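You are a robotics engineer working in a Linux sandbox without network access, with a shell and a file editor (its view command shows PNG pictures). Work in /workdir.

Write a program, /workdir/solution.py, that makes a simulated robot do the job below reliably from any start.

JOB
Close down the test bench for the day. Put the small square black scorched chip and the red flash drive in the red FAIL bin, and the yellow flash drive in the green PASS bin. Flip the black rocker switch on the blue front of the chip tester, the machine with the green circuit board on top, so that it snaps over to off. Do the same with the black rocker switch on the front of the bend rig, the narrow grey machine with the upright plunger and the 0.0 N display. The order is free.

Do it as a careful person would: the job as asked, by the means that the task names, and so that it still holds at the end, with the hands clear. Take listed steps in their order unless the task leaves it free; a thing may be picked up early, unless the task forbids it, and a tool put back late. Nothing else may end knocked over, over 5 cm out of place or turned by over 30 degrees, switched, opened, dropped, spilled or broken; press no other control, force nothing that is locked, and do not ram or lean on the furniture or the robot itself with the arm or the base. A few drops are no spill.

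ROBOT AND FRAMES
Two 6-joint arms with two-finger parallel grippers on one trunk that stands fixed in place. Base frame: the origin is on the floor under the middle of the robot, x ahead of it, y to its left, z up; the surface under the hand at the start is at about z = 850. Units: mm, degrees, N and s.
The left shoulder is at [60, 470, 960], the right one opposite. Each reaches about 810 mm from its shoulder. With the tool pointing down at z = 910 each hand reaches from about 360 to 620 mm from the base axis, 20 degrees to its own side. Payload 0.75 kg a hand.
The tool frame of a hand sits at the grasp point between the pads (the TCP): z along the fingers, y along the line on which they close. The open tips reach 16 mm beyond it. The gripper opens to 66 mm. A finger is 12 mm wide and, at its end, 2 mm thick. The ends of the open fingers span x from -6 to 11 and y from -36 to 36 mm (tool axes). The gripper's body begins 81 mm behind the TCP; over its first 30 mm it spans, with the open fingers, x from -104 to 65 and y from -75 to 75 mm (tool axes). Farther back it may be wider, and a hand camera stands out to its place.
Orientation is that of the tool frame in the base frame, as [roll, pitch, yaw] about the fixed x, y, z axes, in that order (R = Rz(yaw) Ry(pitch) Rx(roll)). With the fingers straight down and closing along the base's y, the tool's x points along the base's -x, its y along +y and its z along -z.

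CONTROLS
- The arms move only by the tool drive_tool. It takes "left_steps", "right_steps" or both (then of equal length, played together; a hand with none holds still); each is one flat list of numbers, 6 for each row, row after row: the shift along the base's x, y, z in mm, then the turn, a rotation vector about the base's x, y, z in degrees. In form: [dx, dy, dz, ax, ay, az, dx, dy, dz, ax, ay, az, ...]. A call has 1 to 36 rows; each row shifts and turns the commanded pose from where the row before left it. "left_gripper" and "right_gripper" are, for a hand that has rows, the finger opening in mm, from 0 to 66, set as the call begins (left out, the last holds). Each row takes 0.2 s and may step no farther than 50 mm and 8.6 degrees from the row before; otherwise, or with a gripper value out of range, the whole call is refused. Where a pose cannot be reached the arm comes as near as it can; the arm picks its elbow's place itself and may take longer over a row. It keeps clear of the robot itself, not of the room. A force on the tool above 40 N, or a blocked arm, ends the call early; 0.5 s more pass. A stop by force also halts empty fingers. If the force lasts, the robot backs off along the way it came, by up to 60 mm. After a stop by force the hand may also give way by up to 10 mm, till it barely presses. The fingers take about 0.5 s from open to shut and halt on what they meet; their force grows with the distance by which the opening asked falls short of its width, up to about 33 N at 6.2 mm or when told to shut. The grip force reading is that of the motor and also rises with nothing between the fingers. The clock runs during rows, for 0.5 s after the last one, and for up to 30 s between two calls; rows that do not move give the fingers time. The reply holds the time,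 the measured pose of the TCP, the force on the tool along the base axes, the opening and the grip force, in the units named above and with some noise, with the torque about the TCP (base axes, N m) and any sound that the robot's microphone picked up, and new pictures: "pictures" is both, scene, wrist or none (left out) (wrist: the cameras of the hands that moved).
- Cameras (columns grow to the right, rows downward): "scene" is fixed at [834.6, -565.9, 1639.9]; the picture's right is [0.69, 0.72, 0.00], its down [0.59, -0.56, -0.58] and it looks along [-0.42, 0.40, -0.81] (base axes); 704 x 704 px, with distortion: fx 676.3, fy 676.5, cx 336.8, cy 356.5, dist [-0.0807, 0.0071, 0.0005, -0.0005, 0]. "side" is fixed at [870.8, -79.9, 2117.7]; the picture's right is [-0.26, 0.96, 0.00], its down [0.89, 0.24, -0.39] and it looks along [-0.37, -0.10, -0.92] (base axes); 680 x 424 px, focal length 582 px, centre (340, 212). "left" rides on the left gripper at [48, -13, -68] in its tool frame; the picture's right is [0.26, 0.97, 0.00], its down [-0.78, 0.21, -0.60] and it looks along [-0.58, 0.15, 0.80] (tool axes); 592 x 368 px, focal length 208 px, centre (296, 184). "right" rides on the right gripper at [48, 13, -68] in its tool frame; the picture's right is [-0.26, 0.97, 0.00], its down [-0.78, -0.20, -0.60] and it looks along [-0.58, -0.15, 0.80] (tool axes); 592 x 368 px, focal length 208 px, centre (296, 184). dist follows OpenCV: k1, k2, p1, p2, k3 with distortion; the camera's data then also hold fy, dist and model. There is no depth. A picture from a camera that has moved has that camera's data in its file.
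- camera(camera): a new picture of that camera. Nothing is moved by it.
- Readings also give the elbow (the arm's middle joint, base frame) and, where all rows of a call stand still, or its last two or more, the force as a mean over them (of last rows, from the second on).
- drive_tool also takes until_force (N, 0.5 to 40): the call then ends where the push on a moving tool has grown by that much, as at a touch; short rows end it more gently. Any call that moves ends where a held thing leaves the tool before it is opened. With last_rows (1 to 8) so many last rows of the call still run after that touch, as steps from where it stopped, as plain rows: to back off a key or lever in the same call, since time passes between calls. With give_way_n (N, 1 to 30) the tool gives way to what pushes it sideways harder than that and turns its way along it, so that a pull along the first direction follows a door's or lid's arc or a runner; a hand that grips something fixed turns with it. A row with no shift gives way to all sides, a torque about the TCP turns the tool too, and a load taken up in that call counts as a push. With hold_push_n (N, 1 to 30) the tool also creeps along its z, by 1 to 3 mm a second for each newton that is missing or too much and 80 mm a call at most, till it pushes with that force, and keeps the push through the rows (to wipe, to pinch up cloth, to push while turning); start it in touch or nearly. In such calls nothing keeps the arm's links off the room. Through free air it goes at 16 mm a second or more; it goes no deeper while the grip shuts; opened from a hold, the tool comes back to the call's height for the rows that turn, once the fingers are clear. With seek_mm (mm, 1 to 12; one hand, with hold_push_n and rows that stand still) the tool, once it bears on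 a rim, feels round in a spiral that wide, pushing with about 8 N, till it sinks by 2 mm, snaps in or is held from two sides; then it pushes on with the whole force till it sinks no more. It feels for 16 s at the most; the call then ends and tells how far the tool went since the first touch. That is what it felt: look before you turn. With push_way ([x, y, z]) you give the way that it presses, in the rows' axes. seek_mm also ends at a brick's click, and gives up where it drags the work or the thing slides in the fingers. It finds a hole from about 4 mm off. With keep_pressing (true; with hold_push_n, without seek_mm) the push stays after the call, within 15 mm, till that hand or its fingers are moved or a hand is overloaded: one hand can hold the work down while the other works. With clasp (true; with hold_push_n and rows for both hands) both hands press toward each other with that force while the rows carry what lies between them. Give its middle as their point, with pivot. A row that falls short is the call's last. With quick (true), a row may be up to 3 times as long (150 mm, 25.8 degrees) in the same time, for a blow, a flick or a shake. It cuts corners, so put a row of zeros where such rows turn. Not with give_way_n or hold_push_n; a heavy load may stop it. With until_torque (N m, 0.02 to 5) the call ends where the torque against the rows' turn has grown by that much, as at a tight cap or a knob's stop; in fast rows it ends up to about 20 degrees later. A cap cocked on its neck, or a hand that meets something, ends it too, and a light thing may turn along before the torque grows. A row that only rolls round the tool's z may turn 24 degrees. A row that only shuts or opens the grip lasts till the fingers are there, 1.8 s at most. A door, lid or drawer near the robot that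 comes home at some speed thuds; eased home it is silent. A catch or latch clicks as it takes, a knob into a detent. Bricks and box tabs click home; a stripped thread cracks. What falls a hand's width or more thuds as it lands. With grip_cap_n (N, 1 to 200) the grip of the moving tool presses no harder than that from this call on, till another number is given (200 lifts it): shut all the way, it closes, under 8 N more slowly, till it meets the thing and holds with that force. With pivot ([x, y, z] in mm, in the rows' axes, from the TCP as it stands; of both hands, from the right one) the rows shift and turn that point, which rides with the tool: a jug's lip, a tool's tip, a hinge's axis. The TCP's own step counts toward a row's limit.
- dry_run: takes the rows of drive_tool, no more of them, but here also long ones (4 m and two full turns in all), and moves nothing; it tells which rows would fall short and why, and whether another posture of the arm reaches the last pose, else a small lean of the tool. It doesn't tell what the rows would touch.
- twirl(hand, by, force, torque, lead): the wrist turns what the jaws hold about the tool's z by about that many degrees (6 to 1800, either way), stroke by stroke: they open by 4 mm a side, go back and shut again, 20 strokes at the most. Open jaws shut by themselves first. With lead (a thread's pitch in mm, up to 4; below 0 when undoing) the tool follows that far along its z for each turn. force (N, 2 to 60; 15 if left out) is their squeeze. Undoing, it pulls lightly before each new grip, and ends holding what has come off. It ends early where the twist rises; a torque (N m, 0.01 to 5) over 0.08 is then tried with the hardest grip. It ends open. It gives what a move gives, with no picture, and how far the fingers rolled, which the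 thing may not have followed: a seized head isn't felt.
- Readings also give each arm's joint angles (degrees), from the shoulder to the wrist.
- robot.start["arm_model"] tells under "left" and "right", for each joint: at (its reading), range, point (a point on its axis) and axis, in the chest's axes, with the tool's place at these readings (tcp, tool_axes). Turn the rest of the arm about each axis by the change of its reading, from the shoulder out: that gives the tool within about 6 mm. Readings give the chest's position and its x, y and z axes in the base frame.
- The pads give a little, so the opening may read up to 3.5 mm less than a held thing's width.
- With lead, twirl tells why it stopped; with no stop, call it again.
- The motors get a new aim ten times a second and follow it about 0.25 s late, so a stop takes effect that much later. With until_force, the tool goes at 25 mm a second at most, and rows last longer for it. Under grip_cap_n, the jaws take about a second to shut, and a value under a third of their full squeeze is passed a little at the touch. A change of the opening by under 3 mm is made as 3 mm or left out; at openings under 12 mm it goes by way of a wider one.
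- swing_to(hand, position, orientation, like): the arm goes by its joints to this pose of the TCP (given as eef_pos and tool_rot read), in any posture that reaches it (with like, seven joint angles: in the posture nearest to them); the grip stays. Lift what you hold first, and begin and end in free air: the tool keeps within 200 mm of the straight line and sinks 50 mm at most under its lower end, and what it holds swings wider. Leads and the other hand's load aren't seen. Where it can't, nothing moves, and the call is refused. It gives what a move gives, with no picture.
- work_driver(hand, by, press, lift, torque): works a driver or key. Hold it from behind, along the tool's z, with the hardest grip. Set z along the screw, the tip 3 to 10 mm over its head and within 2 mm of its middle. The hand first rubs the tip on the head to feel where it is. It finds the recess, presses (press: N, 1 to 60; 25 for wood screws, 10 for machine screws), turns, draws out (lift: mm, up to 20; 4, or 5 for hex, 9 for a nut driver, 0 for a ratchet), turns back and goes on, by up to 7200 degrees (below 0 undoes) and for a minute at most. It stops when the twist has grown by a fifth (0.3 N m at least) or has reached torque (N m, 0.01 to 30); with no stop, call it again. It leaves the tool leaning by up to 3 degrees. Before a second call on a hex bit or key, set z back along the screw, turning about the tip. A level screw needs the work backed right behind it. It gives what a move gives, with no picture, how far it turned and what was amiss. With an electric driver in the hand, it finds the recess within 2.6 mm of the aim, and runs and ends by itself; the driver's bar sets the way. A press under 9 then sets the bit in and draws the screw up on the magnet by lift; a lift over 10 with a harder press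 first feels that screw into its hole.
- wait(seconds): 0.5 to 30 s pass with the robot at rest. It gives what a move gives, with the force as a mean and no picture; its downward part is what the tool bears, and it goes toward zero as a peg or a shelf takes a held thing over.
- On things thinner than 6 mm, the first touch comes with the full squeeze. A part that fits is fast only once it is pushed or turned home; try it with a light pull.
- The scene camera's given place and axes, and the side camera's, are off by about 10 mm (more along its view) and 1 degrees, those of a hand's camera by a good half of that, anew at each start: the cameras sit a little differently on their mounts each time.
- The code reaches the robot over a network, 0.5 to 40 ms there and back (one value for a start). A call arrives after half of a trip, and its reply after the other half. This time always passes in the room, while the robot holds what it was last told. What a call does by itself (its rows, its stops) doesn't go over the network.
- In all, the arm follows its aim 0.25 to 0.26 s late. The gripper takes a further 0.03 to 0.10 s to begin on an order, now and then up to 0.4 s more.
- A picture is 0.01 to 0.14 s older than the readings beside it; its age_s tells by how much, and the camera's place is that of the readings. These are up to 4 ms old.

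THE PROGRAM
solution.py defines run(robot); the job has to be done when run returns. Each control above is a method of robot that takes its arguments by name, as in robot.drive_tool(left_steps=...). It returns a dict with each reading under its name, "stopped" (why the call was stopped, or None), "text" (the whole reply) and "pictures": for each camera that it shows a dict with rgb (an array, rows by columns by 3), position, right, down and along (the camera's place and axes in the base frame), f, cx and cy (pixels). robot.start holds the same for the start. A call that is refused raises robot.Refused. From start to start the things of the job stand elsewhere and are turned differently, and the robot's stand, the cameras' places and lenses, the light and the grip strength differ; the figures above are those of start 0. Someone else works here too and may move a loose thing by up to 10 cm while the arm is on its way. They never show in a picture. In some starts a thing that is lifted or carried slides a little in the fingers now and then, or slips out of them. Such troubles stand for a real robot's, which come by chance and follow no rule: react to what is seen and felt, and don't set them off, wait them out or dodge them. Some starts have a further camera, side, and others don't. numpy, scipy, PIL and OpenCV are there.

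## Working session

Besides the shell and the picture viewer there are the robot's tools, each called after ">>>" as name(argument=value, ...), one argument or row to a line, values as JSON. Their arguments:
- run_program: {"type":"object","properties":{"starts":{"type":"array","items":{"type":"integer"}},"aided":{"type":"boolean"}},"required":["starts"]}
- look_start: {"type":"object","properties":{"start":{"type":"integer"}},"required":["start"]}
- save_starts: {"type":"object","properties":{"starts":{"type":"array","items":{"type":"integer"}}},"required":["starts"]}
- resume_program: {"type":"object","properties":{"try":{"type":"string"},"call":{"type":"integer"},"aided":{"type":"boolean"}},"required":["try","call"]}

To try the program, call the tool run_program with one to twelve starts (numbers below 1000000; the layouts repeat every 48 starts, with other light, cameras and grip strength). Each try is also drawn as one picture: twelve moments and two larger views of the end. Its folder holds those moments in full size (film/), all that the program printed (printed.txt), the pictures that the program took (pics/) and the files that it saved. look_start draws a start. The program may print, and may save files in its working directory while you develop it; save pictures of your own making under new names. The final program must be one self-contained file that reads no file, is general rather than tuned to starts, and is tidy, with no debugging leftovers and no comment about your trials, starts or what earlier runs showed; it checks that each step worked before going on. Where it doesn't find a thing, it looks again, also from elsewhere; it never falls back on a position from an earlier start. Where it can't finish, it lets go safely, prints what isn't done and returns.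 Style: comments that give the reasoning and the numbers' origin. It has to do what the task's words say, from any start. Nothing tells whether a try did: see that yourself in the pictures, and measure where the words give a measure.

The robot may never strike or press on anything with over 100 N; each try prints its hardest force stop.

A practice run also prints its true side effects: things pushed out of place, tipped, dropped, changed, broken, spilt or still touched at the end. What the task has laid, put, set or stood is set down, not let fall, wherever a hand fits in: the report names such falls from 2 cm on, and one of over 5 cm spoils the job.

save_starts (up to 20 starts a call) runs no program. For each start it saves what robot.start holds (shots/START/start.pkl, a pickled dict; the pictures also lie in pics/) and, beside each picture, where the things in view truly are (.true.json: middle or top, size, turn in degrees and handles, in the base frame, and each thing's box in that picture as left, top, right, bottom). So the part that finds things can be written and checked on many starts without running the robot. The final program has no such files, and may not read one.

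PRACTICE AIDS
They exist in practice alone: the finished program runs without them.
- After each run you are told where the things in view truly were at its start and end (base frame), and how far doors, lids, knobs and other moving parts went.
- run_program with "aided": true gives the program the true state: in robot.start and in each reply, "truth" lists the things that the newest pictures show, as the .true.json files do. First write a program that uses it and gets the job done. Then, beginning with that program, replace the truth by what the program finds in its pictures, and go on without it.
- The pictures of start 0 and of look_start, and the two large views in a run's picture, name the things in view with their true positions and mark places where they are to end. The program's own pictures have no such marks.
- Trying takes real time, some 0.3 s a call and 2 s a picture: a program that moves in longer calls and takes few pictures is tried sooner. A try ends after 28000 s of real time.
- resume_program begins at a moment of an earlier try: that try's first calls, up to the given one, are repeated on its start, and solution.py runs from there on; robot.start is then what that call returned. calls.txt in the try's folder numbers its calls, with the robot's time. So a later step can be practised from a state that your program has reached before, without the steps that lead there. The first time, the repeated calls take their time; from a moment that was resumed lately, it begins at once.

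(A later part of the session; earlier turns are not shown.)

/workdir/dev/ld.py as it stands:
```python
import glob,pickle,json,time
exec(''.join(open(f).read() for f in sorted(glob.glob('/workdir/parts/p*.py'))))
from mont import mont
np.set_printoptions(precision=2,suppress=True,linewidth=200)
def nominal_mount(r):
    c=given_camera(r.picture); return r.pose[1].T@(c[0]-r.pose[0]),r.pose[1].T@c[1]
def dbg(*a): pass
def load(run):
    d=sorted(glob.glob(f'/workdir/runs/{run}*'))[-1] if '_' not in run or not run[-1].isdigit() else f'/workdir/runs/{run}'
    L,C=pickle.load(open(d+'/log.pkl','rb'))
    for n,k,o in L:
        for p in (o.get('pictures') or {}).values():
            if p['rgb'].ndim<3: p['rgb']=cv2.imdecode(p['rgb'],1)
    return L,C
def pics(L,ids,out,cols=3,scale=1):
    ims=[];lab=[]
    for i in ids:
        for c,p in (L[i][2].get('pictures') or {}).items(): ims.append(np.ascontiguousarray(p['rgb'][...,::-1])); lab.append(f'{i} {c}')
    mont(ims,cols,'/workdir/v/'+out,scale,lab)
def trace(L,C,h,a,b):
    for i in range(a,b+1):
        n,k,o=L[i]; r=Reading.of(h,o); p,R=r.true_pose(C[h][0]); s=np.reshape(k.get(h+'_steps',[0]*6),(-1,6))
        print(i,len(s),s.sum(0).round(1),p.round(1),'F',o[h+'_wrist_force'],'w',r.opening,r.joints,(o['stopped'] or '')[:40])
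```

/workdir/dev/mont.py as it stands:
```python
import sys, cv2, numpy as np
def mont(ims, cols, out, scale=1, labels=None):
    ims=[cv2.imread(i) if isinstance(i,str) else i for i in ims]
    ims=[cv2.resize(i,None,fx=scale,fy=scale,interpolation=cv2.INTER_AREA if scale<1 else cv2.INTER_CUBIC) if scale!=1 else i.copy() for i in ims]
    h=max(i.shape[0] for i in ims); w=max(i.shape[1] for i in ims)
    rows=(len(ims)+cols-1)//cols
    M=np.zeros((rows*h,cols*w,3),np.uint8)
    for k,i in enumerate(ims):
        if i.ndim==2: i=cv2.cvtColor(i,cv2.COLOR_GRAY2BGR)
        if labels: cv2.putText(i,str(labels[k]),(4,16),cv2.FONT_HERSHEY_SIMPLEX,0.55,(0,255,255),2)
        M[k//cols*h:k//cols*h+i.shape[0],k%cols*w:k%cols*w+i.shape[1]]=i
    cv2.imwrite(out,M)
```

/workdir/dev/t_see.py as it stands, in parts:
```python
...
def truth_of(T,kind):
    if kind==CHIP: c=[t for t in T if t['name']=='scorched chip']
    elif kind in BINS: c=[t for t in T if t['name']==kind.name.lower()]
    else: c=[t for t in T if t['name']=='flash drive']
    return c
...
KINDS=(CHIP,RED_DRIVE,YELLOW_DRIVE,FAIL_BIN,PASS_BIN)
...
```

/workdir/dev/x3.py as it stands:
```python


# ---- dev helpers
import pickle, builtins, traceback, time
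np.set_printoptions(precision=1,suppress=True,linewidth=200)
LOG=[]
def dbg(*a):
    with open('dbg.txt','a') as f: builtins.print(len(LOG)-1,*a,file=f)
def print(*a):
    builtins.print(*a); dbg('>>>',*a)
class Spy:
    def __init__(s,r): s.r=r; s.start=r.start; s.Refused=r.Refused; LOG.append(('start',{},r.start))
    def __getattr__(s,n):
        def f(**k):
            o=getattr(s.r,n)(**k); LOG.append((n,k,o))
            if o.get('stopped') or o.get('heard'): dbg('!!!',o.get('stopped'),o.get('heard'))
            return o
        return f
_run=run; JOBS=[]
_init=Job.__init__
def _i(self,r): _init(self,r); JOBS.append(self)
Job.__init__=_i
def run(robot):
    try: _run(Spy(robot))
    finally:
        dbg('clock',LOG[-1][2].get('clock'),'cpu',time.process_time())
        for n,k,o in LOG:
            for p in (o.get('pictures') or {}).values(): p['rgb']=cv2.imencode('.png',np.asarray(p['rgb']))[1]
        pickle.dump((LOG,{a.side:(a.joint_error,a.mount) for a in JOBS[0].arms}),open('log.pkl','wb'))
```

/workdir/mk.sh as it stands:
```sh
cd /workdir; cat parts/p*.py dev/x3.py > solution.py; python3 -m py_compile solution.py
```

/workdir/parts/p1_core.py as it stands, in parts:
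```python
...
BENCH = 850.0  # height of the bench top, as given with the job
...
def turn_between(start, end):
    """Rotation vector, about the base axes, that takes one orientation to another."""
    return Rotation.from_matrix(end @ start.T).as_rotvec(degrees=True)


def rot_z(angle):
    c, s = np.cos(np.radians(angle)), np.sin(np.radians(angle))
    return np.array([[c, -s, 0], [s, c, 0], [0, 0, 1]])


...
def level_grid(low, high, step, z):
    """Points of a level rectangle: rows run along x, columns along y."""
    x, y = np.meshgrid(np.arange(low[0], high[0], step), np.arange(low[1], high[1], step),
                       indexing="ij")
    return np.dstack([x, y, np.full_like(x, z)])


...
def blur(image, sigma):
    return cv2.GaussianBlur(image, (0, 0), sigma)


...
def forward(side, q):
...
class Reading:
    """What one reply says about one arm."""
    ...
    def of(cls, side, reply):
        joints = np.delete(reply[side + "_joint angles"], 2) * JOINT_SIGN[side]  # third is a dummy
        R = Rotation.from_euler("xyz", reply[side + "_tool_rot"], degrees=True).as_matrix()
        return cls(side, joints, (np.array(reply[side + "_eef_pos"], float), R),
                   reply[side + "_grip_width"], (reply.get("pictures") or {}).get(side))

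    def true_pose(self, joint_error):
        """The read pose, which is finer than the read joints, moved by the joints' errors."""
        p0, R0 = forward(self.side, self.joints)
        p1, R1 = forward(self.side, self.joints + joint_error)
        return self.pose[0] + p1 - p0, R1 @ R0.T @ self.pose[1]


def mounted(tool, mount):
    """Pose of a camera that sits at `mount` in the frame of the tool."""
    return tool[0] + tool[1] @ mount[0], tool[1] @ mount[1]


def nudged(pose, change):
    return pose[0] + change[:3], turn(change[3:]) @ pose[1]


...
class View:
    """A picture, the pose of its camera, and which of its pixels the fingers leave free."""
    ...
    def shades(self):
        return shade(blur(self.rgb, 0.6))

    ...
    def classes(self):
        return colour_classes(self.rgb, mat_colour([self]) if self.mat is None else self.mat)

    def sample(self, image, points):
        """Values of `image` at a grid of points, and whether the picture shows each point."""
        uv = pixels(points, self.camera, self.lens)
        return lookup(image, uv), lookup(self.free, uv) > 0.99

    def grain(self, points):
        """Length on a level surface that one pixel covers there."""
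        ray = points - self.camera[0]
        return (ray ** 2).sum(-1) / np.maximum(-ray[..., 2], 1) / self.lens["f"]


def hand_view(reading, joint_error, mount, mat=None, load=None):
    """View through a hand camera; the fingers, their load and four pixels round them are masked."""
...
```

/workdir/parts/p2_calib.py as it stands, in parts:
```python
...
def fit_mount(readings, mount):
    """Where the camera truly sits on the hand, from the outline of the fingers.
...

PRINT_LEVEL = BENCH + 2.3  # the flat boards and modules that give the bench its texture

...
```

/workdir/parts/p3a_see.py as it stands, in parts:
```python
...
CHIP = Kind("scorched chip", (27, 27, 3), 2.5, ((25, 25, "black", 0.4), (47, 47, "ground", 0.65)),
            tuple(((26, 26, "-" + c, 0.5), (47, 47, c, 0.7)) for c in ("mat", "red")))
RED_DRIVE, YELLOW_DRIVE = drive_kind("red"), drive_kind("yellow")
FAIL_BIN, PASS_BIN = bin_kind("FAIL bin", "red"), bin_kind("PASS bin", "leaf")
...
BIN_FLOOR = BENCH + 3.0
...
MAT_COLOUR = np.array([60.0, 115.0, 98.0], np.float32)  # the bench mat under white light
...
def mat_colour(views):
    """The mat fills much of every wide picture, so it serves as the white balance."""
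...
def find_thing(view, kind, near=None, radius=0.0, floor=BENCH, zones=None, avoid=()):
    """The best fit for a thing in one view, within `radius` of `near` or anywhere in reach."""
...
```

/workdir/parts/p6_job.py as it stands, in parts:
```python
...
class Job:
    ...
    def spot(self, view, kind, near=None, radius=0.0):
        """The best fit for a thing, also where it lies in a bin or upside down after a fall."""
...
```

>>> run_program(
  starts=[0,24,30,21],
)

```text
start 0: the program ran to its end; ended at 113 s after 53 calls; force stops 0; side effects: none; picture: runs/008_start0/film.png
truly, at the start (base frame, mm): chip tester power switch middle [739.0, -152.0, 888.0], turned to 7.0 degrees (shut -7.0, open 7.0); bend rig power switch middle [755.0, -385.0, 883.0], turned to 7.0 degrees (shut -7.0, open 7.0); flash drive middle [282.0, -280.0, 855.0], turned 124.0 degrees; fail bin middle [398.0, -372.0, 875.0], turned -160.0 degrees; flash drive middle [476.0, -247.0, 855.0], turned -8.0 degrees; pass bin middle [323.0, 10.0, 875.0], turned 142.0 degrees; scorched chip middle [562.0, -230.0, 852.0], turned -172.0 degrees; flash module middle [555.0, -495.0, 851.0], turned -81.0 degrees; test board middle [565.0, -349.0, 852.0], turned -83.0 degrees; flash module middle [609.0, -486.0, 851.0], turned -92.0 degrees; memory card middle [567.0, -594.0, 852.0], turned -76.0 degrees; test bench drives drawer middle [372.0, -155.0, 667.0], slid to 0.0 (shut 0.0, open 380.0); test board middle [670.0, -347.0, 852.0], turned -90.0 degrees; memory module middle [681.0, -506.0, 852.0], turned -84.0 degrees; bend rig zero button middle [754.0, -343.0, 894.0], slid to -0.0 (shut 0.0, open 2.0); cleanroom wiper middle [611.0, -720.0, 853.0],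 its own corners [[551.0, -673.0, 851.0], [550.0, -679.0, 851.0], [555.0, -680.0, 852.0], [561.0, -676.0, 854.0]], 30% lying open
truly, at the end (base frame, mm): chip tester power switch middle [739.0, -152.0, 888.0], turned to 7.0 degrees (shut -7.0, open 7.0); bend rig power switch middle [755.0, -385.0, 883.0], turned to 7.0 degrees (shut -7.0, open 7.0); flash drive middle [282.0, -280.0, 855.0], turned 124.0 degrees; fail bin middle [398.0, -372.0, 875.0], turned -160.0 degrees; flash drive middle [476.0, -247.0, 855.0], turned -8.0 degrees; pass bin middle [323.0, 10.0, 875.0], turned 142.0 degrees; scorched chip middle [562.0, -230.0, 852.0], turned -172.0 degrees; chip tester test dial middle [725.0, -42.0, 894.0], turned to -30.0 degrees (shut -30.0, open 30.0); chip tester start button middle [738.0, -108.0, 899.0], slid to -0.0 (shut 0.0, open 2.0); plastic tweezers middle [694.0, -190.0, 854.0], turned -78.0 degrees; test board middle [565.0, -349.0, 852.0], turned -83.0 degrees; log book middle [641.0, 215.0, 874.0], turned -84.0 degrees; log book middle [641.0, 215.0, 858.0], turned -83.0 degrees; test board middle [670.0, -347.0, 852.0], turned -90.0 degrees; chip tester socket lid middle [837.0, -33.0, 961.0], turned to -0.0 degrees (shut 0.0, open 105.0); bend rig zero button middle [754.0, -343.0, 894.0], slid to -0.0 (shut 0.0, open 2.0)
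truly, parts that move: chip tester power switch turns from -7 (shut) to 7 (open) degrees: 7 at the start, 7 to 7 on the way, 7 at the end; bend rig power switch turns from -7 (shut) to 7 (open) degrees: 7 at the start, 7 to 7 on the way, 7 at the end; test bench drives drawer slides from 0 (shut) to 380 (open) mm: 0 at the start, 0 to 0 on the way, 0 at the end; bend rig zero button slides from 0 (shut) to 2 (open) mm: -0 at the start, -0 to -0 on the way, -0 at the end; chip tester test dial turns from -30 (shut) to 30 (open) degrees: -30 at the start, -30 to -30 on the way, -30 at the end; bend rig ram slides from 0 (shut) to 20 (open) mm: -0 at the start, -0 to -0 on the way, -0 at the end; chip tester start button slides from 0 (shut) to 2 (open) mm: -0 at the start, -0 to -0 on the way, -0 at the end; desiccator door turns from 0 (shut) to 105 (open) degrees: 0 at the start, 0 to 0 on the way, 0 at the end
Not done: the scorched chip is not seen in the FAIL bin; the red flash drive is not seen in the FAIL bin; the yellow flash drive is not seen in the PASS bin; the chip tester is not seen to be off; the bend rig is not seen to be off.

start 24: the program ran to its end; ended at 116 s after 53 calls; force stops 0; side effects: none; picture: runs/008_start24/film.png
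truly, at the start (base frame, mm): chip tester power switch middle [742.0, -90.0, 888.0], turned to 7.0 degrees (shut -7.0, open 7.0); bend rig power switch middle [721.0, -322.0, 883.0], turned to 7.0 degrees (shut -7.0, open 7.0); flash drive middle [343.0, -102.0, 855.0], turned 135.0 degrees; fail bin middle [410.0, -360.0, 875.0], turned -101.0 degrees; flash drive middle [539.0, -57.0, 855.0], turned -16.0 degrees; pass bin middle [476.0, 85.0, 875.0], turned 64.0 degrees; scorched chip middle [606.0, -127.0, 852.0], turned -176.0 degrees; flash module middle [536.0, -416.0, 851.0], turned -90.0 degrees; test board middle [569.0, -273.0, 852.0], turned -92.0 degrees; flash module middle [592.0, -415.0, 851.0], turned -101.0 degrees; test bench drives drawer middle [379.0, -35.0, 667.0], slid to 0.0 (shut 0.0, open 380.0); memory card middle [533.0, -516.0, 852.0], turned -85.0 degrees; test board middle [673.0, -287.0, 852.0], turned -99.0 degrees; memory module middle [659.0, -446.0, 852.0], turned -93.0 degrees; bend rig zero button middle [727.0, -281.0, 894.0], slid to -0.0 (shut 0.0, open 2.0); cleanroom wiper middle [528.0, -631.0, 853.0], its own corners [[476.0, -576.0, 851.0], [473.0, -581.0, 851.0], [478.0, -583.0, 852.0], [485.0, -580.0, 854.0]], 30% lying open
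truly, at the end (base frame, mm): chip tester power switch middle [742.0, -90.0, 888.0], turned to 7.0 degrees (shut -7.0, open 7.0); bend rig power switch middle [721.0, -322.0, 883.0], turned to 7.0 degrees (shut -7.0, open 7.0); flash drive middle [343.0, -102.0, 855.0], turned 135.0 degrees; fail bin middle [410.0, -360.0, 875.0], turned -101.0 degrees; flash drive middle [539.0, -57.0, 855.0], turned -16.0 degrees; pass bin middle [476.0, 85.0, 875.0], turned 64.0 degrees; scorched chip middle [606.0, -127.0, 852.0], turned -176.0 degrees; chip tester test dial middle [745.0, 21.0, 894.0], turned to -30.0 degrees (shut -30.0, open 30.0); chip tester start button middle [747.0, -46.0, 899.0], slid to -0.0 (shut 0.0, open 2.0); test board middle [569.0, -273.0, 852.0], turned -92.0 degrees; plastic tweezers middle [721.0, -136.0, 854.0], turned -87.0 degrees; log book middle [702.0, 288.0, 874.0], turned -93.0 degrees; log book middle [702.0, 289.0, 858.0], turned -92.0 degrees; test board middle [673.0, -287.0, 852.0], turned -99.0 degrees; chip tester socket lid middle [857.0, 13.0, 961.0], turned to -0.0 degrees (shut 0.0, open 105.0); bend rig zero button middle [727.0, -281.0, 894.0], slid to -0.0 (shut 0.0, open 2.0)
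truly, parts that move: chip tester power switch turns from -7 (shut) to 7 (open) degrees: 7 at the start, 7 to 7 on the way, 7 at the end; bend rig power switch turns from -7 (shut) to 7 (open) degrees: 7 at the start, 7 to 7 on the way, 7 at the end; test bench drives drawer slides from 0 (shut) to 380 (open) mm: 0 at the start, 0 to 0 on the way, 0 at the end; bend rig zero button slides from 0 (shut) to 2 (open) mm: -0 at the start, -0 to -0 on the way, -0 at the end; desiccator door turns from 0 (shut) to 105 (open) degrees: 0 at the start, 0 to 0 on the way, 0 at the end; chip tester test dial turns from -30 (shut) to 30 (open) degrees: -30 at the start, -30 to -30 on the way, -30 at the end; bend rig ram slides from 0 (shut) to 20 (open) mm: -0 at the start, -0 to -0 on the way, -0 at the end; chip tester start button slides from 0 (shut) to 2 (open) mm: -0 at the start, -0 to -0 on the way, -0 at the end
Not done: the scorched chip is not seen in the FAIL bin; the red flash drive is not seen in the FAIL bin; the yellow flash drive is not seen in the PASS bin; the chip tester is not seen to be off; the bend rig is not seen to be off.

start 30: the program ran to its end; ended at 113 s after 53 calls; force stops 0; side effects: none; picture: runs/008_start30/film.png
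truly, at the start (base frame, mm): chip tester power switch middle [753.0, -84.0, 888.0], turned to 7.0 degrees (shut -7.0, open 7.0); bend rig power switch middle [735.0, -317.0, 883.0], turned to 7.0 degrees (shut -7.0, open 7.0); flash drive middle [390.0, -46.0, 855.0], turned 131.0 degrees; fail bin middle [324.0, -227.0, 875.0], turned -87.0 degrees; flash drive middle [542.0, -80.0, 855.0], turned -151.0 degrees; pass bin middle [534.0, 81.0, 875.0], turned -115.0 degrees; scorched chip middle [569.0, -152.0, 852.0], turned -157.0 degrees; test board middle [582.0, -269.0, 852.0], turned -92.0 degrees; flash module middle [551.0, -412.0, 851.0], turned -90.0 degrees; test bench drives drawer middle [390.0, -33.0, 667.0], slid to 0.0 (shut 0.0, open 380.0)
truly, at the end (base frame, mm): chip tester power switch middle [753.0, -84.0, 888.0], turned to 7.0 degrees (shut -7.0, open 7.0); bend rig power switch middle [735.0, -317.0, 883.0], turned to 7.0 degrees (shut -7.0, open 7.0); flash drive middle [390.0, -46.0, 855.0], turned 131.0 degrees; fail bin middle [324.0, -227.0, 875.0], turned -87.0 degrees; flash drive middle [542.0, -80.0, 855.0], turned -151.0 degrees; pass bin middle [534.0, 81.0, 875.0], turned -115.0 degrees; scorched chip middle [569.0, -152.0, 852.0], turned -157.0 degrees; test board middle [582.0, -269.0, 852.0], turned -92.0 degrees; chip tester start button middle [759.0, -41.0, 899.0], slid to -0.0 (shut 0.0, open 2.0); chip tester test dial middle [756.0, 26.0, 894.0], turned to -30.0 degrees (shut -30.0, open 30.0); test bench drives drawer middle [390.0, -33.0, 667.0], slid to 0.0 (shut 0.0, open 380.0); plastic tweezers middle [734.0, -131.0, 854.0], turned -87.0 degrees; test board middle [686.0, -282.0, 852.0], turned -99.0 degrees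; bend rig zero button middle [740.0, -276.0, 894.0], slid to -0.0 (shut 0.0, open 2.0); chip tester socket lid middle [868.0, 19.0, 961.0], turned to -0.0 degrees (shut 0.0, open 105.0); flash module middle [551.0, -412.0, 851.0], turned -90.0 degrees
truly, parts that move: chip tester power switch turns from -7 (shut) to 7 (open) degrees: 7 at the start, 7 to 7 on the way, 7 at the end; bend rig power switch turns from -7 (shut) to 7 (open) degrees: 7 at the start, 7 to 7 on the way, 7 at the end; test bench drives drawer slides from 0 (shut) to 380 (open) mm: 0 at the start, 0 to 0 on the way, 0 at the end; desiccator door turns from 0 (shut) to 105 (open) degrees: 0 at the start, 0 to 0 on the way, 0 at the end; chip tester test dial turns from -30 (shut) to 30 (open) degrees: -30 at the start, -30 to -30 on the way, -30 at the end; bend rig zero button slides from 0 (shut) to 2 (open) mm: -0 at the start, -0 to -0 on the way, -0 at the end; bend rig ram slides from 0 (shut) to 20 (open) mm: -0 at the start, -0 to -0 on the way, -0 at the end; chip tester start button slides from 0 (shut) to 2 (open) mm: -0 at the start, -0 to -0 on the way, -0 at the end
Not done: the scorched chip is not seen in the FAIL bin; the red flash drive is not seen in the FAIL bin; the yellow flash drive is not seen in the PASS bin; the chip tester is not seen to be off; the bend rig is not seen to be off.

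start 21: the program ran to its end; ended at 114 s after 53 calls; force stops 0; side effects: none; picture: runs/008_start21/film.png
truly, at the start (base frame, mm): chip tester power switch middle [728.0, -202.0, 888.0], turned to 7.0 degrees (shut -7.0, open 7.0); bend rig power switch middle [708.0, -434.0, 883.0], turned to 7.0 degrees (shut -7.0, open 7.0); flash drive middle [315.0, -263.0, 855.0], turned 134.0 degrees; fail bin middle [340.0, -518.0, 875.0], turned 115.0 degrees; flash drive middle [524.0, -230.0, 855.0], turned -159.0 degrees; pass bin middle [518.0, 21.0, 875.0], turned -107.0 degrees; scorched chip middle [573.0, -258.0, 852.0], turned -38.0 degrees; flash module middle [516.0, -528.0, 851.0], turned -90.0 degrees; test board middle [549.0, -385.0, 852.0], turned -92.0 degrees; flash module middle [571.0, -528.0, 851.0], turned -101.0 degrees; memory card middle [513.0, -628.0, 852.0], turned -85.0 degrees; test board middle [653.0, -399.0, 852.0], turned -99.0 degrees; memory module middle [639.0, -558.0, 852.0], turned -93.0 degrees; bend rig zero button middle [714.0, -393.0, 894.0], slid to -0.0 (shut 0.0, open 2.0); cleanroom wiper middle [515.0, -744.0, 853.0], its own corners [[463.0, -689.0, 851.0], [460.0, -694.0, 851.0], [465.0, -696.0, 852.0], [472.0, -693.0, 854.0]], 30% lying open; bend rig ram middle [811.0, -377.0, 1113.0], slid to -0.0 (shut 0.0, open 20.0)
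truly, at the end (base frame, mm): chip tester power switch middle [728.0, -202.0, 888.0], turned to 7.0 degrees (shut -7.0, open 7.0); bend rig power switch middle [708.0, -434.0, 883.0], turned to 7.0 degrees (shut -7.0, open 7.0); flash drive middle [315.0, -263.0, 855.0], turned 134.0 degrees; fail bin middle [340.0, -518.0, 875.0], turned 115.0 degrees; flash drive middle [524.0, -230.0, 855.0], turned -159.0 degrees; pass bin middle [518.0, 21.0, 875.0], turned -107.0 degrees; scorched chip middle [573.0, -258.0, 852.0], turned -38.0 degrees; chip tester test dial middle [731.0, -92.0, 894.0], turned to -30.0 degrees (shut -30.0, open 30.0); chip tester start button middle [734.0, -159.0, 899.0], slid to -0.0 (shut 0.0, open 2.0); plastic tweezers middle [701.0, -248.0, 854.0], turned -87.0 degrees; log book middle [688.0, 176.0, 874.0], turned -93.0 degrees; test bench drives drawer middle [365.0, -149.0, 667.0], slid to 0.0 (shut 0.0, open 380.0); log book middle [687.0, 176.0, 858.0], turned -92.0 degrees; test board middle [549.0, -385.0, 852.0], turned -92.0 degrees; chip tester socket lid middle [843.0, -99.0, 961.0], turned to -0.0 degrees (shut 0.0, open 105.0); test board middle [653.0, -399.0, 852.0], turned -99.0 degrees
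truly, parts that move: chip tester power switch turns from -7 (shut) to 7 (open) degrees: 7 at the start, 7 to 7 on the way, 7 at the end; bend rig power switch turns from -7 (shut) to 7 (open) degrees: 7 at the start, 7 to 7 on the way, 7 at the end; bend rig zero button slides from 0 (shut) to 2 (open) mm: -0 at the start, -0 to -0 on the way, -0 at the end; bend rig ram slides from 0 (shut) to 20 (open) mm: -0 at the start, -0 to -0 on the way, -0 at the end; desiccator door turns from 0 (shut) to 105 (open) degrees: 0 at the start, 0 to 0 on the way, 0 at the end; chip tester start button slides from 0 (shut) to 2 (open) mm: -0 at the start, -0 to -0 on the way, -0 at the end; chip tester test dial turns from -30 (shut) to 30 (open) degrees: -30 at the start, -30 to -30 on the way, -30 at the end; test bench drives drawer slides from 0 (shut) to 380 (open) mm: 0 at the start, 0 to 0 on the way, 0 at the end
Not done: the scorched chip is not seen in the FAIL bin; the red flash drive is not seen in the FAIL bin; the yellow flash drive is not seen in the PASS bin; the chip tester is not seen to be off; the bend rig is not seen to be off.
```

```bash
cd /workdir && python3 - <<'E'
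s=open('parts/p2_calib.py').read()
a=s.index('PRINT_LEVEL = ')
s=s[:a]+'''PATCH = 16  # cells from the middle of a compared patch to its edge


def print_map(view, grid):
    """The bench as it looks, and where it is seen well enough for sharp detail to be compared."""
    image, shown = view.sample(view.rgb, grid)
    usable = (shown & (view.grain(grid) < 3.0)).astype(np.uint8)
    return blur(image, 1.0), cv2.erode(usable, np.ones((2 * PATCH + 1,) * 2), borderValue=0)


def mottle_map(view, grid):
    """The faint mottling of the bare mat: finer than shadows and glare, coarser than the noise."""
    light, shown = view.sample(view.shades.mean(2), grid)
    bare = (view.sample(view.classes["mat"], grid)[0] > 0.7) & shown & (view.grain(grid) < 3.0)
    bare = cv2.erode(bare.astype(np.float32), np.ones((7, 7)))
    fine, coarse = (blur(light * bare, s) / np.maximum(blur(bare, s), 1e-3) for s in (1.0, 4.0))
    usable = cv2.blur(bare, (2 * PATCH + 1,) * 2, borderType=cv2.BORDER_CONSTANT) > 0.6
    return np.clip(fine - coarse, -0.015, 0.015) * bare, usable.astype(np.uint8)


# What there is to compare: its map, cell size, height, least correlation, and the scatter of a
# match in mm. Boards and modules, 2 mm thick, give the better matches, but only where they lie.
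TEXTURES = ((print_map, 1.0, BENCH + 2.3, 0.8, 0.7), (mottle_map, 2.0, BENCH, 0.45, 1.5))


def find_patches(first, second, mask, reach, least):
    """Rows of (row, column in one map, row, column in another) that show the same spot."""
    mask = cv2.copyMakeBorder(mask[PATCH:-PATCH, PATCH:-PATCH], *[PATCH] * 4, cv2.BORDER_CONSTANT)
    grey = first.mean(2) if first.ndim == 3 else first
    corners = cv2.goodFeaturesToTrack(grey, 50, 0.01, 14, blockSize=9, mask=mask)
    pairs = []
    for col, row in [] if corners is None else corners[:, 0].astype(int):
        patch = first[row - PATCH:row + PATCH + 1, col - PATCH:col + PATCH + 1]
        top, left = max(row - PATCH - reach, 0), max(col - PATCH - reach, 0)
        window = second[top:row + PATCH + reach + 1, left:col + PATCH + reach + 1]
        score = cv2.matchTemplate(window, patch, cv2.TM_CCOEFF_NORMED)
        i, j = np.unravel_index(score.argmax(), score.shape)
        if score[i, j] > least and 0 < i < score.shape[0] - 1 and 0 < j < score.shape[1] - 1:
            fine = [0.5 * (lo - hi) / min(lo - 2 * mid + hi, -1e-6)  # top of a parabola
                    for lo, mid, hi in (score[i - 1:i + 2, j], score[i, j - 1:j + 2])]
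            pairs.append([row, col, top + PATCH + i + fine[0], left + PATCH + j + fine[1]])
    if len(pairs) < 6:
        return None
    # Tall things, shadows and the boards' repeating pattern do not follow one common warp.
    pairs = np.array(pairs)
    warp, agree = cv2.estimateAffine2D(pairs[:, :2].copy(), pairs[:, 2:].copy(),
                                       ransacReprojThreshold=2.0)
    return pairs[agree[:, 0] > 0] if warp is not None and agree.sum() >= 6 else None


def match_bench(views, centre, reach):
    """Camera rays to the same spots: (two views, their rays, the spots' height, their scatter).

    Each picture is unwarped onto the bench; a patch of one is then found again in another
    within `reach` mm, whatever the two camera poses were.
    """
    matches = []
    for unwarp, step, level, least, scatter in TEXTURES:
        grid = level_grid(centre - [260, 380], centre + [200, 380], step, level)
        maps = [unwarp(view, grid) for view in views]
        for a, b in combinations(range(len(views)), 2):
            (first, usable_a), (second, usable_b) = maps[a], maps[b]
            pairs = find_patches(first, second, usable_a & usable_b, int(reach / step), least)
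            if pairs is not None:
                rays = [(grid[0, 0] + step * np.c_[cells, np.zeros(len(cells))] - view.camera[0])
                        @ view.camera[1]
                        for view, cells in ((views[a], pairs[:, :2]), (views[b], pairs[:, 2:]))]
                matches.append(((a, b), rays, level, scatter))
    return matches


def fit_joint_errors(readings, mount, centre):
    """Constant errors of the six joints that make all pictures of the bench agree.

    Returns them with the number of matched spots that fit. The job puts the errors at a few
    degrees, mostly in the light wrist; each picture may also be off by a little play of its own.
    """
    spread = np.r_[1, 1, 1.5, 3, 2.5, 2.5, np.tile([0.7] * 3 + [0.15] * 3, len(readings))]
    x, fitting = np.zeros(len(spread)), 0
    views = [hand_view(reading, x[:6], mount) for reading in readings]
    for reach in (40, 16, 8):
        for view, reading in zip(views, readings):
            view.camera = mounted(reading.true_pose(x[:6]), mount)
        matches = match_bench(views, centre, reach)
        if not matches:
            break

        def misfit(x):
            cameras = [nudged(mounted(r.true_pose(x[:6]), mount), play)
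                       for r, play in zip(readings, x[6:].reshape(-1, 6))]
            gaps = []
            for pair, both_rays, level, scatter in matches:
                spots = []
                for (origin, R), rays in zip([cameras[i] for i in pair], both_rays):
                    rays = rays @ R.T
                    spots.append(origin + rays * (level - origin[2]) / rays[:, 2:])
                gaps.append((spots[0] - spots[1])[:, :2].ravel() / scatter)
            return np.r_[np.concatenate(gaps), x / spread]

        for loss in ("soft_l1", "cauchy"):
            fit = least_squares(misfit, x, loss=loss, x_scale=spread, max_nfev=20)
            x = fit.x
        fitting = int(np.sum(np.abs(fit.fun[:-len(x)]).reshape(-1, 2).max(1) < 1.5))
    return x[:6], fitting
'''
open('parts/p2_calib.py','w').write(s)
E
cd dev; cat > t_cal2.py <<'E'
from ld import *
import ld
from multiprocessing import Pool
ALL=TEXTURES
TRUE={0:(323,10),24:(476,85),30:(534,81),21:(518,21)}
def one(s):
    L,_=load(f'008_start{s}'); out=''
    for h,c,ids in pickle.load(open(f'../runs/008_start{s}/plan.pkl','rb')):
        Rs=[Reading.of(h,L[i][2]) for i in ids]; m=fit_mount(Rs,nominal_mount(Rs[0]))
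        out+=f'{s} {h} {c.round()} n{len(Rs)} mount {m and m[0]}\n'
        for name,T,k in(('print',ALL[:1],8),('mottle',ALL[1:],8),('both',ALL,8),('both6',ALL,6)):
            ld.TEXTURES=T; t=time.time(); e,n=fit_joint_errors(Rs[:k],m,c); t=time.time()-t
            q=np.array([20.,35,75,0,70,0]); p0,R0=forward(h,q); p1,R1=forward(h,q+e)
            V=[hand_view(r,e,m) for r in Rs]; F=[f.place for v in V if (f:=find_thing(v,PASS_BIN,np.array(TRUE[s],float),60)).score>.6]
            out+=f'   {name:7s} {e.round(1)} n{n} dp {((p1-p0)@rot_z(20)).round(1)} dR {(turn_between(R0,R1)@rot_z(20)).round(1)} {t:.1f}s'+(f' bin{len(F)} {(np.mean(F,0)-TRUE[s]).round()} sd {np.std(F,0).round(1)}' if F else '')+'\n'
    return out
if __name__=='__main__':
    cv2.setNumThreads(1); print(''.join(Pool(2).map(one,(0,24,30,21))))
E
OMP_NUM_THREADS=1 OPENBLAS_NUM_THREADS=1 python3 t_cal2.py
```

```text
0 left [453. 195.] n8 mount [ 48.66 -12.03 -78.48]
   print   [-0.2  0.7 -1.3 -0.  -0.5 -0.6] n44 dp [ 7.2 -1.6 -0.2] dR [-0.  -1.   0.5] 9.9s bin1 [-0. -2.] sd [0. 0.]
   mottle  [ 0.   0.6 -0.1 -0.  -0.7 -1.9] n317 dp [ 1.7  0.  -5. ] dR [-0.  -0.1  1.9] 5.0s bin1 [-0. 10.] sd [0. 0.]
   both    [-0.6  2.1 -1.7 -0.1  0.3 -2.2] n342 dp [  4.4  -6.1 -10.6] dR [-0.1  0.7  1.6] 12.5s bin1 [-4.  8.] sd [0. 0.]
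   both6   [-0.7  0.9 -0.6  0.1 -0.4 -1.7] n182 dp [ 3.1 -5.4 -5.1] dR [ 0.1 -0.1  1. ] 7.6s bin1 [-4.  6.] sd [0. 0.]
0 right [ 564. -334.] n8 mount [ 44.69   9.11 -69.34]
   print   [ 0.1  0.2 -0.  -2.9  1.7 -0.4] n537 dp [-6.1 -9.2 -1.6] dR [-2.8  1.9  1.4] 8.5s
   mottle  [-0.   1.  -0.7 -3.   2.2 -0.6] n65 dp [ -5.5 -10.2  -5.2] dR [-2.8  2.5  1.6] 3.3s
   both    [ 0.1  0.1  0.1 -3.   1.7 -0.3] n559 dp [-6.8 -9.3 -1.5] dR [-2.8  2.   1.4] 9.7s
   both6   [ 0.   0.   0.2 -3.   1.7 -0.4] n289 dp [-6.8 -9.7 -0.8] dR [-2.8  1.9  1.4] 5.7s
0 right [480.  -4.] n8 mount [ 44.73   9.08 -69.27]
   print   [ 0.3  0.5  0.1 -2.8  2.1 -2. ] n85 dp [-8.5 -7.  -4. ] dR [-2.6  2.7  3.2] 9.4s
   mottle  [ 0.   0.9 -0.4 -3.1  1.8 -0.8] n333 dp [ -5.2 -10.3  -5.3] dR [-2.9  2.2  1.9] 3.6s
   both    [-0.   0.7 -0.2 -3.   2.  -0.5] n401 dp [ -7.1 -10.4  -5.1] dR [-2.9  2.6  1.5] 12.7s
   both6   [-0.1  0.9 -0.5 -3.   2.  -0.7] n206 dp [ -5.9 -10.6  -5.1] dR [-2.8  2.5  1.6] 7.3s
24 left [453. 195.] n8 mount [ 49.72  -5.79 -60.22]
   print   [0.5 0.1 0.5 2.6 0.3 0.2] n44 dp [-3.8 12.8 -2.8] dR [ 2.5  0.9 -0.6] 13.4s bin5 [ 2. 12.] sd [0.7 1.1]
   mottle  [ 0.   0.3  0.3  2.9 -0.  -1. ] n379 dp [-2.1  9.7 -4.2] dR [2.7 0.6 0.1] 4.6s bin5 [ 6. 10.] sd [0.9 1.7]
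   both    [ 0.3  0.3  0.4  2.7  0.2 -1.5] n401 dp [-3.  11.6 -3.9] dR [2.5 0.8 0.9] 13.2s bin5 [ 6. 12.] sd [0.6 1. ]
   both6   [11.7  0.2  0.3  2.7  0.3 -1.1] n216 dp [-15.3 110.3  -3. ] dR [ 2.4  1.  12. ] 10.4s
24 right [ 643. -217.] n8 mount [ 51.11  11.89 -69.54]
   print   [-0.  -0.1  0.7  0.8 -2.1 -1.7] n656 dp [ 3.9  2.2 -2.2] dR [ 0.7 -1.6  1.3] 9.7s
   mottle  [ 0.   0.3  0.3  0.6 -1.8 -2.1] n107 dp [ 4.4  2.3 -3.6] dR [ 0.6 -1.3  1.9] 3.5s
   both    [-0.1 -0.1  0.7  0.8 -2.1 -1.7] n753 dp [ 3.8  1.9 -2.2] dR [ 0.7 -1.5  1.3] 10.4s
   both6   [ 0.  -0.1  0.6  0.8 -2.1 -1.6] n367 dp [ 4.3  3.  -2.1] dR [ 0.7 -1.6  1.4] 6.9s
24 right [480. 113.] n8 mount [ 51.15  11.92 -69.65]
   print   [28.5 -0.7  3.2  0.2 -1.8 -0.3] n59 dp [-69.9 235.7  -9.4] dR [-0.   0.7 28.7] 5.7s
   mottle  [-0.   0.2  0.6  0.7 -1.9 -2.2] n120 dp [ 2.8  2.2 -5.2] dR [ 0.6 -1.   1.9] 3.7s bin8 [-0. -2.] sd [1.3 0.8]
   both    [ 0.3  0.1  0.4  0.9 -1.3 -2.1] n114 dp [ 2.3  5.3 -2.6] dR [ 0.9 -0.8  2. ] 10.6s bin8 [-4.  1.] sd [0.9 1.7]
   both6   [-0.   0.3  0.8  0.9 -1.7 -1.2] n63 dp [ 0.8  2.6 -7.1] dR [ 0.9 -0.5  0.9] 8.1s bin8 [-4. -5.] sd [2.7 1.2]
30 left [453. 195.] n8 mount [ 41.47 -13.21 -66.92]
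   print   [ 0.1 -0.  -0.5  1.2  3.   0.1] n1 dp [-7.5  4.7  3. ] dR [ 1.2  2.4 -0.4] 5.9s bin3 [-2. 30.] sd [8.2 1.2]
   mottle  [-0.1  0.2  0.3 -2.1  0.7  3.5] n463 dp [-4.1 -7.5 -2.9] dR [-2.   1.1 -2.9] 4.4s bin4 [-10.  -6.] sd [1.1 0.8]
   both    [-0.1  0.4  0.1 -2.1  0.8  3.7] n458 dp [-3.9 -7.3 -3.7] dR [-2.   1.2 -3. ] 10.6s bin4 [-11.  -5.] sd [1.8 0.8]
   both6   [ 0.   0.4  0.1 -2.1  0.8  3.7] n256 dp [-3.6 -6.7 -3.8] dR [-2.   1.2 -3. ] 5.1s bin4 [-10.  -5.] sd [1.8 0.8]
30 right [ 592. -247.] n8 mount [ 48.19  12.59 -69.85]
   print   [-0.1  0.1  0.5 -1.5  3.3 -0.4] n608 dp [-14.   -5.7  -2.3] dR [-1.4  3.8  0.8] 8.4s bin1 [-6. -4.] sd [0. 0.]
   mottle  [-0.   0.3  0.  -1.7  3.2 -0.2] n136 dp [-11.6  -5.7  -2.2] dR [-1.6  3.5  0.7] 2.7s bin1 [-2. -4.] sd [0. 0.]
   both    [-0.1  0.1  0.3 -1.5  3.3 -0.4] n752 dp [-13.4  -6.3  -2.3] dR [-1.4  3.8  0.7] 9.2s bin1 [-4. -4.] sd [0. 0.]
   both6   [-0.   0.2  0.2 -1.5  3.3 -0.3] n366 dp [-13.1  -5.4  -2.5] dR [-1.4  3.8  0.7] 4.9s bin1 [-4. -4.] sd [0. 0.]
30 right [480.  83.] n8 mount [ 48.25  12.61 -69.51]
   print   [ 0.   1.1 -0.  -1.7  2.6 -1.3] n23 dp [-10.6  -5.5  -8.9] dR [-1.6  3.7  1.8] 6.2s bin8 [-7. -3.] sd [2.5 2.2]
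   mottle  [-0.   0.6  0.2 -1.6  3.2 -0.7] n109 dp [-13.2  -5.6  -5.5] dR [-1.5  4.   1.2] 3.8s bin8 [-8. -6.] sd [1.4 0.9]
   both    [-0.1  0.8  0.3 -1.5  3.3 -0.2] n112 dp [-14.2  -5.5  -7.9] dR [-1.4  4.4  0.6] 7.4s bin7 [-11. -10.] sd [2.2 0.9]
   both6   [ 0.2  0.1  0.6 -1.8  2.8 -1.3] n51 dp [-13.   -4.3  -3.2] dR [-1.7  3.5  2.1] 4.4s bin8 [-6. -0.] sd [2.3 1.5]
21 left [453. 195.] n8 mount [ 51.54  -8.47 -68.44]
   print   [-0.   0.8 -0.6  0.1  2.2 -1.8] n33 dp [-5.6  0.1 -3.3] dR [0.2 2.3 1.7] 13.1s bin3 [-6.  4.] sd [1.4 1.2]
   mottle  [-0.1  0.3 -0.   0.2  1.5 -1.9] n377 dp [-5.5  0.2 -2. ] dR [0.2 1.7 1.8] 4.5s bin3 [-2.  3.] sd [1.4 2.6]
   both    [ 0.4  0.2  0.4  0.5  1.8 -2.1] n390 dp [-8.7  5.  -3.4] dR [0.5 2.4 2.3] 13.3s bin3 [-4. 16.] sd [1.4 4.5]
   both6   [-0.3  0.3  0.1  0.3  1.4 -1.5] n211 dp [-6.  -1.6 -2.8] dR [0.3 1.8 1.1] 7.0s bin3 [-6.  2.] sd [1.4 2.9]
21 right [ 594. -349.] n8 mount [ 44.52  12.2  -69.43]
   print   [-0.1  0.2 -0.  -1.   0.  -2.2] n797 dp [-0.3 -3.8 -1.7] dR [-1.   0.2  2.5] 10.4s
   mottle  [-0.   0.9 -0.5 -1.3  0.  -2.2] n118 dp [ 1.  -4.4 -5.8] dR [-1.2  0.5  2.6] 5.2s
   both    [-0.1  0.1  0.1 -1.  -0.  -2.2] n901 dp [-0.5 -3.9 -1.3] dR [-1.   0.2  2.5] 11.1s
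   both6   [-0.   0.2 -0.  -1.2  0.1 -2.2] n485 dp [-0.5 -4.  -1.3] dR [-1.1  0.3  2.5] 6.7s
21 right [480. -19.] n8 mount [ 44.48  12.17 -69.47]
   print   [14.5  1.1 -0.7 -1.1  0.7 -4.4] n49 dp [-15.7 122.6  -5.8] dR [-1.1  1.  19.3] 8.9s
   mottle  [-0.   0.5 -0.2 -1.1 -0.1 -2.4] n269 dp [ 0.9 -3.9 -3. ] dR [-1.   0.1  2.8] 3.0s bin8 [ 5. -3.] sd [1.2 1.2]
   both    [15.8  0.4 -0.2 -1.3 -0.3 -1.9] n235 dp [-16.7 133.3  -3. ] dR [-1.2 -0.2 18.2] 10.1s
   both6   [ 0.3  0.3 -0.2 -1.2 -0.2 -2.1] n168 dp [ 1.3 -1.3 -1.7] dR [-1.1 -0.1  2.8] 5.2s bin8 [4. 0.] sd [1.4 1.3]
```

```bash
cd /workdir
python3 - <<'E'
s=open('parts/p2_calib.py').read()
a=s.index('def fit_joint_errors(')
s=s[:a]+'''def fit_joint_errors(readings, mount, centre):
    """Constant errors of the six joints that make all pictures of the bench agree.

    Returns them with the number of matched spots that fit. The job puts the errors at a few
    degrees, mostly in the light wrist; each picture may also be off by a little play of its own.
    The waist's error stays unknown: it turns all that this arm sees and does alike.
    """
    spread = np.r_[0.01, 0.7, 1, 3, 2.5, 2.5, np.tile([0.7] * 3 + [0.15] * 3, len(readings))]
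    x, fitting = np.zeros(len(spread)), 0
    views = [hand_view(reading, x[:6], mount) for reading in readings]

    def gaps(x):
        cameras = [nudged(mounted(reading.true_pose(x[:6]), mount), play)
                   for reading, play in zip(readings, x[6:].reshape(-1, 6))]
        result = []
        for pair, both_rays, level, scatter in matches:
            spots = []
            for (origin, R), rays in zip([cameras[i] for i in pair], both_rays):
                rays = rays @ R.T
                spots.append(origin + rays * (level - origin[2]) / rays[:, 2:])
            result.append((spots[0] - spots[1])[:, :2] / scatter)
        return np.vstack(result)

    for reach in (40, 16, 8):
        for view, reading in zip(views, readings):
            view.camera = mounted(reading.true_pose(x[:6]), mount)
        matches = match_bench(views, centre, reach)
        if not matches:
            break
        for slack in (reach / 2, reach / 4, reach / 8):  # false matches count less and less
            weight = 1 / np.hypot(1, np.linalg.norm(gaps(x), axis=1, keepdims=True) / slack)
            x = least_squares(lambda x: np.r_[(weight * gaps(x)).ravel(), x / spread], x,
                              x_scale=spread, max_nfev=3).x
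        fitting = int(np.sum(np.linalg.norm(gaps(x), axis=1) < 2))
    return x[:6], fitting
'''
s=s.replace('''# What there is to compare: its map, cell size, height, least correlation, and the scatter of a
# match in mm. Boards and modules, 2 mm thick, give the better matches, but only where they lie.
TEXTURES = ((print_map, 1.0, BENCH + 2.3, 0.8, 0.7), (mottle_map, 2.0, BENCH, 0.45, 1.5))
''','''# What there is to compare: its map, cell size, height, least correlation, fewest matches in two
# pictures, and their scatter in mm. Boards, 2 mm thick, give the best matches where they lie.
TEXTURES = ((print_map, 1.0, BENCH + 2.3, 0.8, 12, 0.7), (mottle_map, 2.0, BENCH, 0.45, 6, 1.5))
''')
s=s.replace("def find_patches(first, second, mask, reach, least):","def find_patches(first, second, mask, reach, least, fewest):")
s=s.replace("    if len(pairs) < 6:\n        return None","    if len(pairs) < fewest:\n        return None")
s=s.replace("agree.sum() >= 6 else None","agree.sum() >= fewest else None")
s=s.replace("for unwarp, step, level, least, scatter in TEXTURES:","for unwarp, step, level, least, fewest, scatter in TEXTURES:")
s=s.replace("""            pairs = find_patches(first, second, usable_a & usable_b, int(reach / step), least)
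""","""            pairs = find_patches(first, second, usable_a & usable_b, int(reach / step), least,
                                 fewest)
""")
open('parts/p2_calib.py','w').write(s)
E
cd dev; sed -i "s/for name,T,k in((.print.,ALL\[:1\],8),/for name,T,k in(/; s/,('both6',ALL,6))/)/" t_cal2.py; OMP_NUM_THREADS=1 OPENBLAS_NUM_THREADS=1 python3 t_cal2.py
```

```text
0 left [453. 195.] n8 mount [ 48.66 -12.03 -78.48]
   mottle  [-0.   0.7 -0.3  0.2 -0.7 -2.3] n341 dp [ 3.4  0.7 -4.1] dR [ 0.2 -0.4  2.2] 4.0s bin1 [4. 6.] sd [0. 0.]
   both    [-0.   0.7 -0.3  0.2 -0.7 -2.3] n341 dp [ 3.4  0.7 -4.1] dR [ 0.2 -0.4  2.2] 10.0s bin1 [4. 6.] sd [0. 0.]
0 right [ 564. -334.] n8 mount [ 44.69   9.11 -69.34]
   mottle  [-0.   0.7 -0.2 -3.   1.8 -0.6] n53 dp [ -6.4 -10.   -5.1] dR [-2.8  2.3  1.6] 2.4s
   both    [ 0.   0.4 -0.1 -3.   1.8 -0.3] n551 dp [-6.  -9.9 -2.2] dR [-2.8  2.   1.3] 11.8s
0 right [480.  -4.] n8 mount [ 44.73   9.08 -69.27]
   mottle  [ 0.   0.8 -0.3 -3.   1.7 -1.2] n338 dp [-5.5 -9.9 -5.1] dR [-2.8  2.2  2.2] 3.6s
   both    [ 0.   0.8 -0.3 -2.9  1.8 -0.9] n407 dp [-6.  -9.8 -5.1] dR [-2.8  2.3  1.8] 9.2s
24 left [453. 195.] n8 mount [ 49.72  -5.79 -60.22]
   mottle  [ 0.   0.4  0.2  2.9  0.2 -0.9] n398 dp [-2.4  9.4 -4.3] dR [ 2.7  0.8 -0.1] 3.2s bin5 [ 4. 10.] sd [0.8 1.7]
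   both    [ 0.   0.3  0.3  2.9  0.1 -1. ] n395 dp [-2.4  9.4 -3.9] dR [ 2.7  0.7 -0. ] 10.0s bin5 [ 4. 10.] sd [1.  1.5]
24 right [ 643. -217.] n8 mount [ 51.11  11.89 -69.54]
   mottle  [-0.   0.4  0.1  0.6 -1.7 -1.8] n110 dp [ 4.5  2.1 -3.7] dR [ 0.6 -1.2  1.6] 3.0s
   both    [ 0.  -0.1  0.6  0.8 -2.  -1.7] n759 dp [ 4.1  2.6 -2.3] dR [ 0.7 -1.5  1.4] 10.3s
24 right [480. 113.] n8 mount [ 51.15  11.92 -69.65]
   mottle  [-0.   0.4  0.4  0.8 -1.7 -2.1] n120 dp [ 3.4  2.5 -5.2] dR [ 0.7 -1.   1.8] 2.3s bin8 [-0. -1.] sd [1.2 0.9]
   both    [-0.   0.3  0.7  0.8 -1.7 -1.8] n147 dp [ 1.7  2.7 -6.1] dR [ 0.8 -0.7  1.5] 8.4s bin8 [-3. -4.] sd [1.7 1.1]
30 left [453. 195.] n8 mount [ 41.47 -13.21 -66.92]
   mottle  [-0.   0.5  0.  -2.1  0.8  3.4] n474 dp [-3.6 -7.1 -3.8] dR [-2.1  1.2 -2.7] 3.2s bin4 [-9. -5.] sd [1.5 0.5]
   both    [-0.   0.5  0.  -2.1  0.8  3.4] n474 dp [-3.6 -7.1 -3.8] dR [-2.1  1.2 -2.7] 6.6s bin4 [-9. -5.] sd [1.5 0.5]
30 right [ 592. -247.] n8 mount [ 48.19  12.59 -69.85]
   mottle  [-0.   0.4 -0.  -1.6  3.2 -0.4] n141 dp [-11.7  -5.4  -3. ] dR [-1.5  3.6  0.9] 2.2s bin1 [-4. -4.] sd [0. 0.]
   both    [ 0.   0.2  0.2 -1.6  3.3 -0.3] n748 dp [-13.1  -5.2  -2.5] dR [-1.5  3.8  0.8] 9.7s bin1 [-4. -4.] sd [0. 0.]
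30 right [480.  83.] n8 mount [ 48.25  12.61 -69.51]
   mottle  [ 0.   0.6  0.3 -1.5  3.3 -0.8] n113 dp [-14.1  -5.1  -6.1] dR [-1.4  4.2  1.3] 2.4s bin8 [-11.  -7.] sd [1.6 0.7]
   both    [ 0.   0.6  0.3 -1.5  3.3 -0.8] n113 dp [-14.1  -5.1  -6.1] dR [-1.4  4.2  1.3] 5.4s bin8 [-11.  -7.] sd [1.6 0.7]
21 left [453. 195.] n8 mount [ 51.54  -8.47 -68.44]
   mottle  [ 0.   0.4 -0.2  0.3  1.6 -2. ] n380 dp [-5.1  1.  -2.5] dR [0.3 1.8 1.9] 3.8s bin3 [-1.  5.] sd [1.2 2.9]
   both    [-0.   0.4 -0.2  0.4  1.7 -1.1] n384 dp [-5.1  1.2 -2.2] dR [0.4 1.8 1. ] 9.2s bin3 [-4.  4.] sd [0.9 2.2]
21 right [ 594. -349.] n8 mount [ 44.52  12.2  -69.43]
   mottle  [ 0.   0.9 -0.4 -1.3  0.  -2.2] n131 dp [ 0.5 -4.4 -5.8] dR [-1.2  0.5  2.7] 3.2s
   both    [ 0.   0.3 -0.1 -1.1  0.1 -2.2] n884 dp [ 0.1 -3.7 -2.1] dR [-1.1  0.2  2.5] 12.3s
21 right [480. -19.] n8 mount [ 44.48  12.17 -69.47]
   mottle  [-0.   0.5 -0.3 -1.1 -0.2 -2.4] n286 dp [ 1.2 -3.6 -2.9] dR [-1.   0.1  2.7] 2.3s bin8 [ 5. -2.] sd [1.2 1.2]
   both    [-0.   0.5 -0.2 -1.1 -0.2 -2.3] n284 dp [ 1.1 -3.5 -3. ] dR [-1.   0.1  2.7] 6.5s bin8 [ 5. -2.] sd [1.2 1.2]
```

```bash
cd /workdir/dev && cat > t_pale.py <<'E'
from t_see import *
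def val(v,f,l,w):
    g=level_grid((-l/2,-w/2),(l/2+.1,w/2+.1),1.,0)@rot_z(f.yaw).T+np.r_[f.place,f.floor+f.kind.size[2]]
    mat=mat_colour([v]); c=v.sample(blur(v.rgb,.6),g)[0]*(MAT_COLOUR/mat)[1]
    return np.percentile(c.max(2),[20,50])
R={k.name:[] for k in KINDS[:3]}
for s in range(0,40,2):
    o=pickle.load(open(f'../shots/{s}/start.pkl','rb'))
    for c in('scene','side'):
        v=View(o['pictures'][c]); T=json.load(open(f'../shots/{s}/pics/000_{c}.true.json'))['things']
        for k in KINDS[:3]:
            for t in truth_of(T,k):
                f=find_thing(v,k,np.array(t['centre'][:2]),40)
                if f.score>.6: R[k.name].append(val(v,f,*((20,20) if k is CHIP else (30,10))))
for k,r in R.items(): print(k,len(r),np.percentile(r,[0,10,50,90,100],axis=0).T.round())
for run,h,i,k,p in(('007_start0','right',47,CHIP,(389,-377)),('007_start2','left',49,CHIP,(342,85)),('007_start0','right',80,YELLOW_DRIVE,(329,9)),('007_start2','left',82,YELLOW_DRIVE,(416,631))):
    L,C=load(run); v=hand_view(Reading.of(h,L[i][2]),*C[h]); f=find_thing(v,k,np.array(p,float),20,BIN_FLOOR); print(k.name,val(v,f,*((20,20) if k is CHIP else (30,10))))
E
python3 t_pale.py
```

```text
scorched chip 40 [[47. 52. 59. 66. 71.]
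 [56. 60. 69. 78. 81.]]
red flash drive 37 [[186. 204. 226. 243. 263.]
 [224. 230. 260. 281. 297.]]
yellow flash drive 39 [[149. 199. 219. 244. 254.]
 [183. 235. 260. 280. 286.]]
scorched chip [56.43 67.93]
scorched chip [61.17 75.92]
yellow flash drive [183.08 201.86]
yellow flash drive [134.61 171.47]
```

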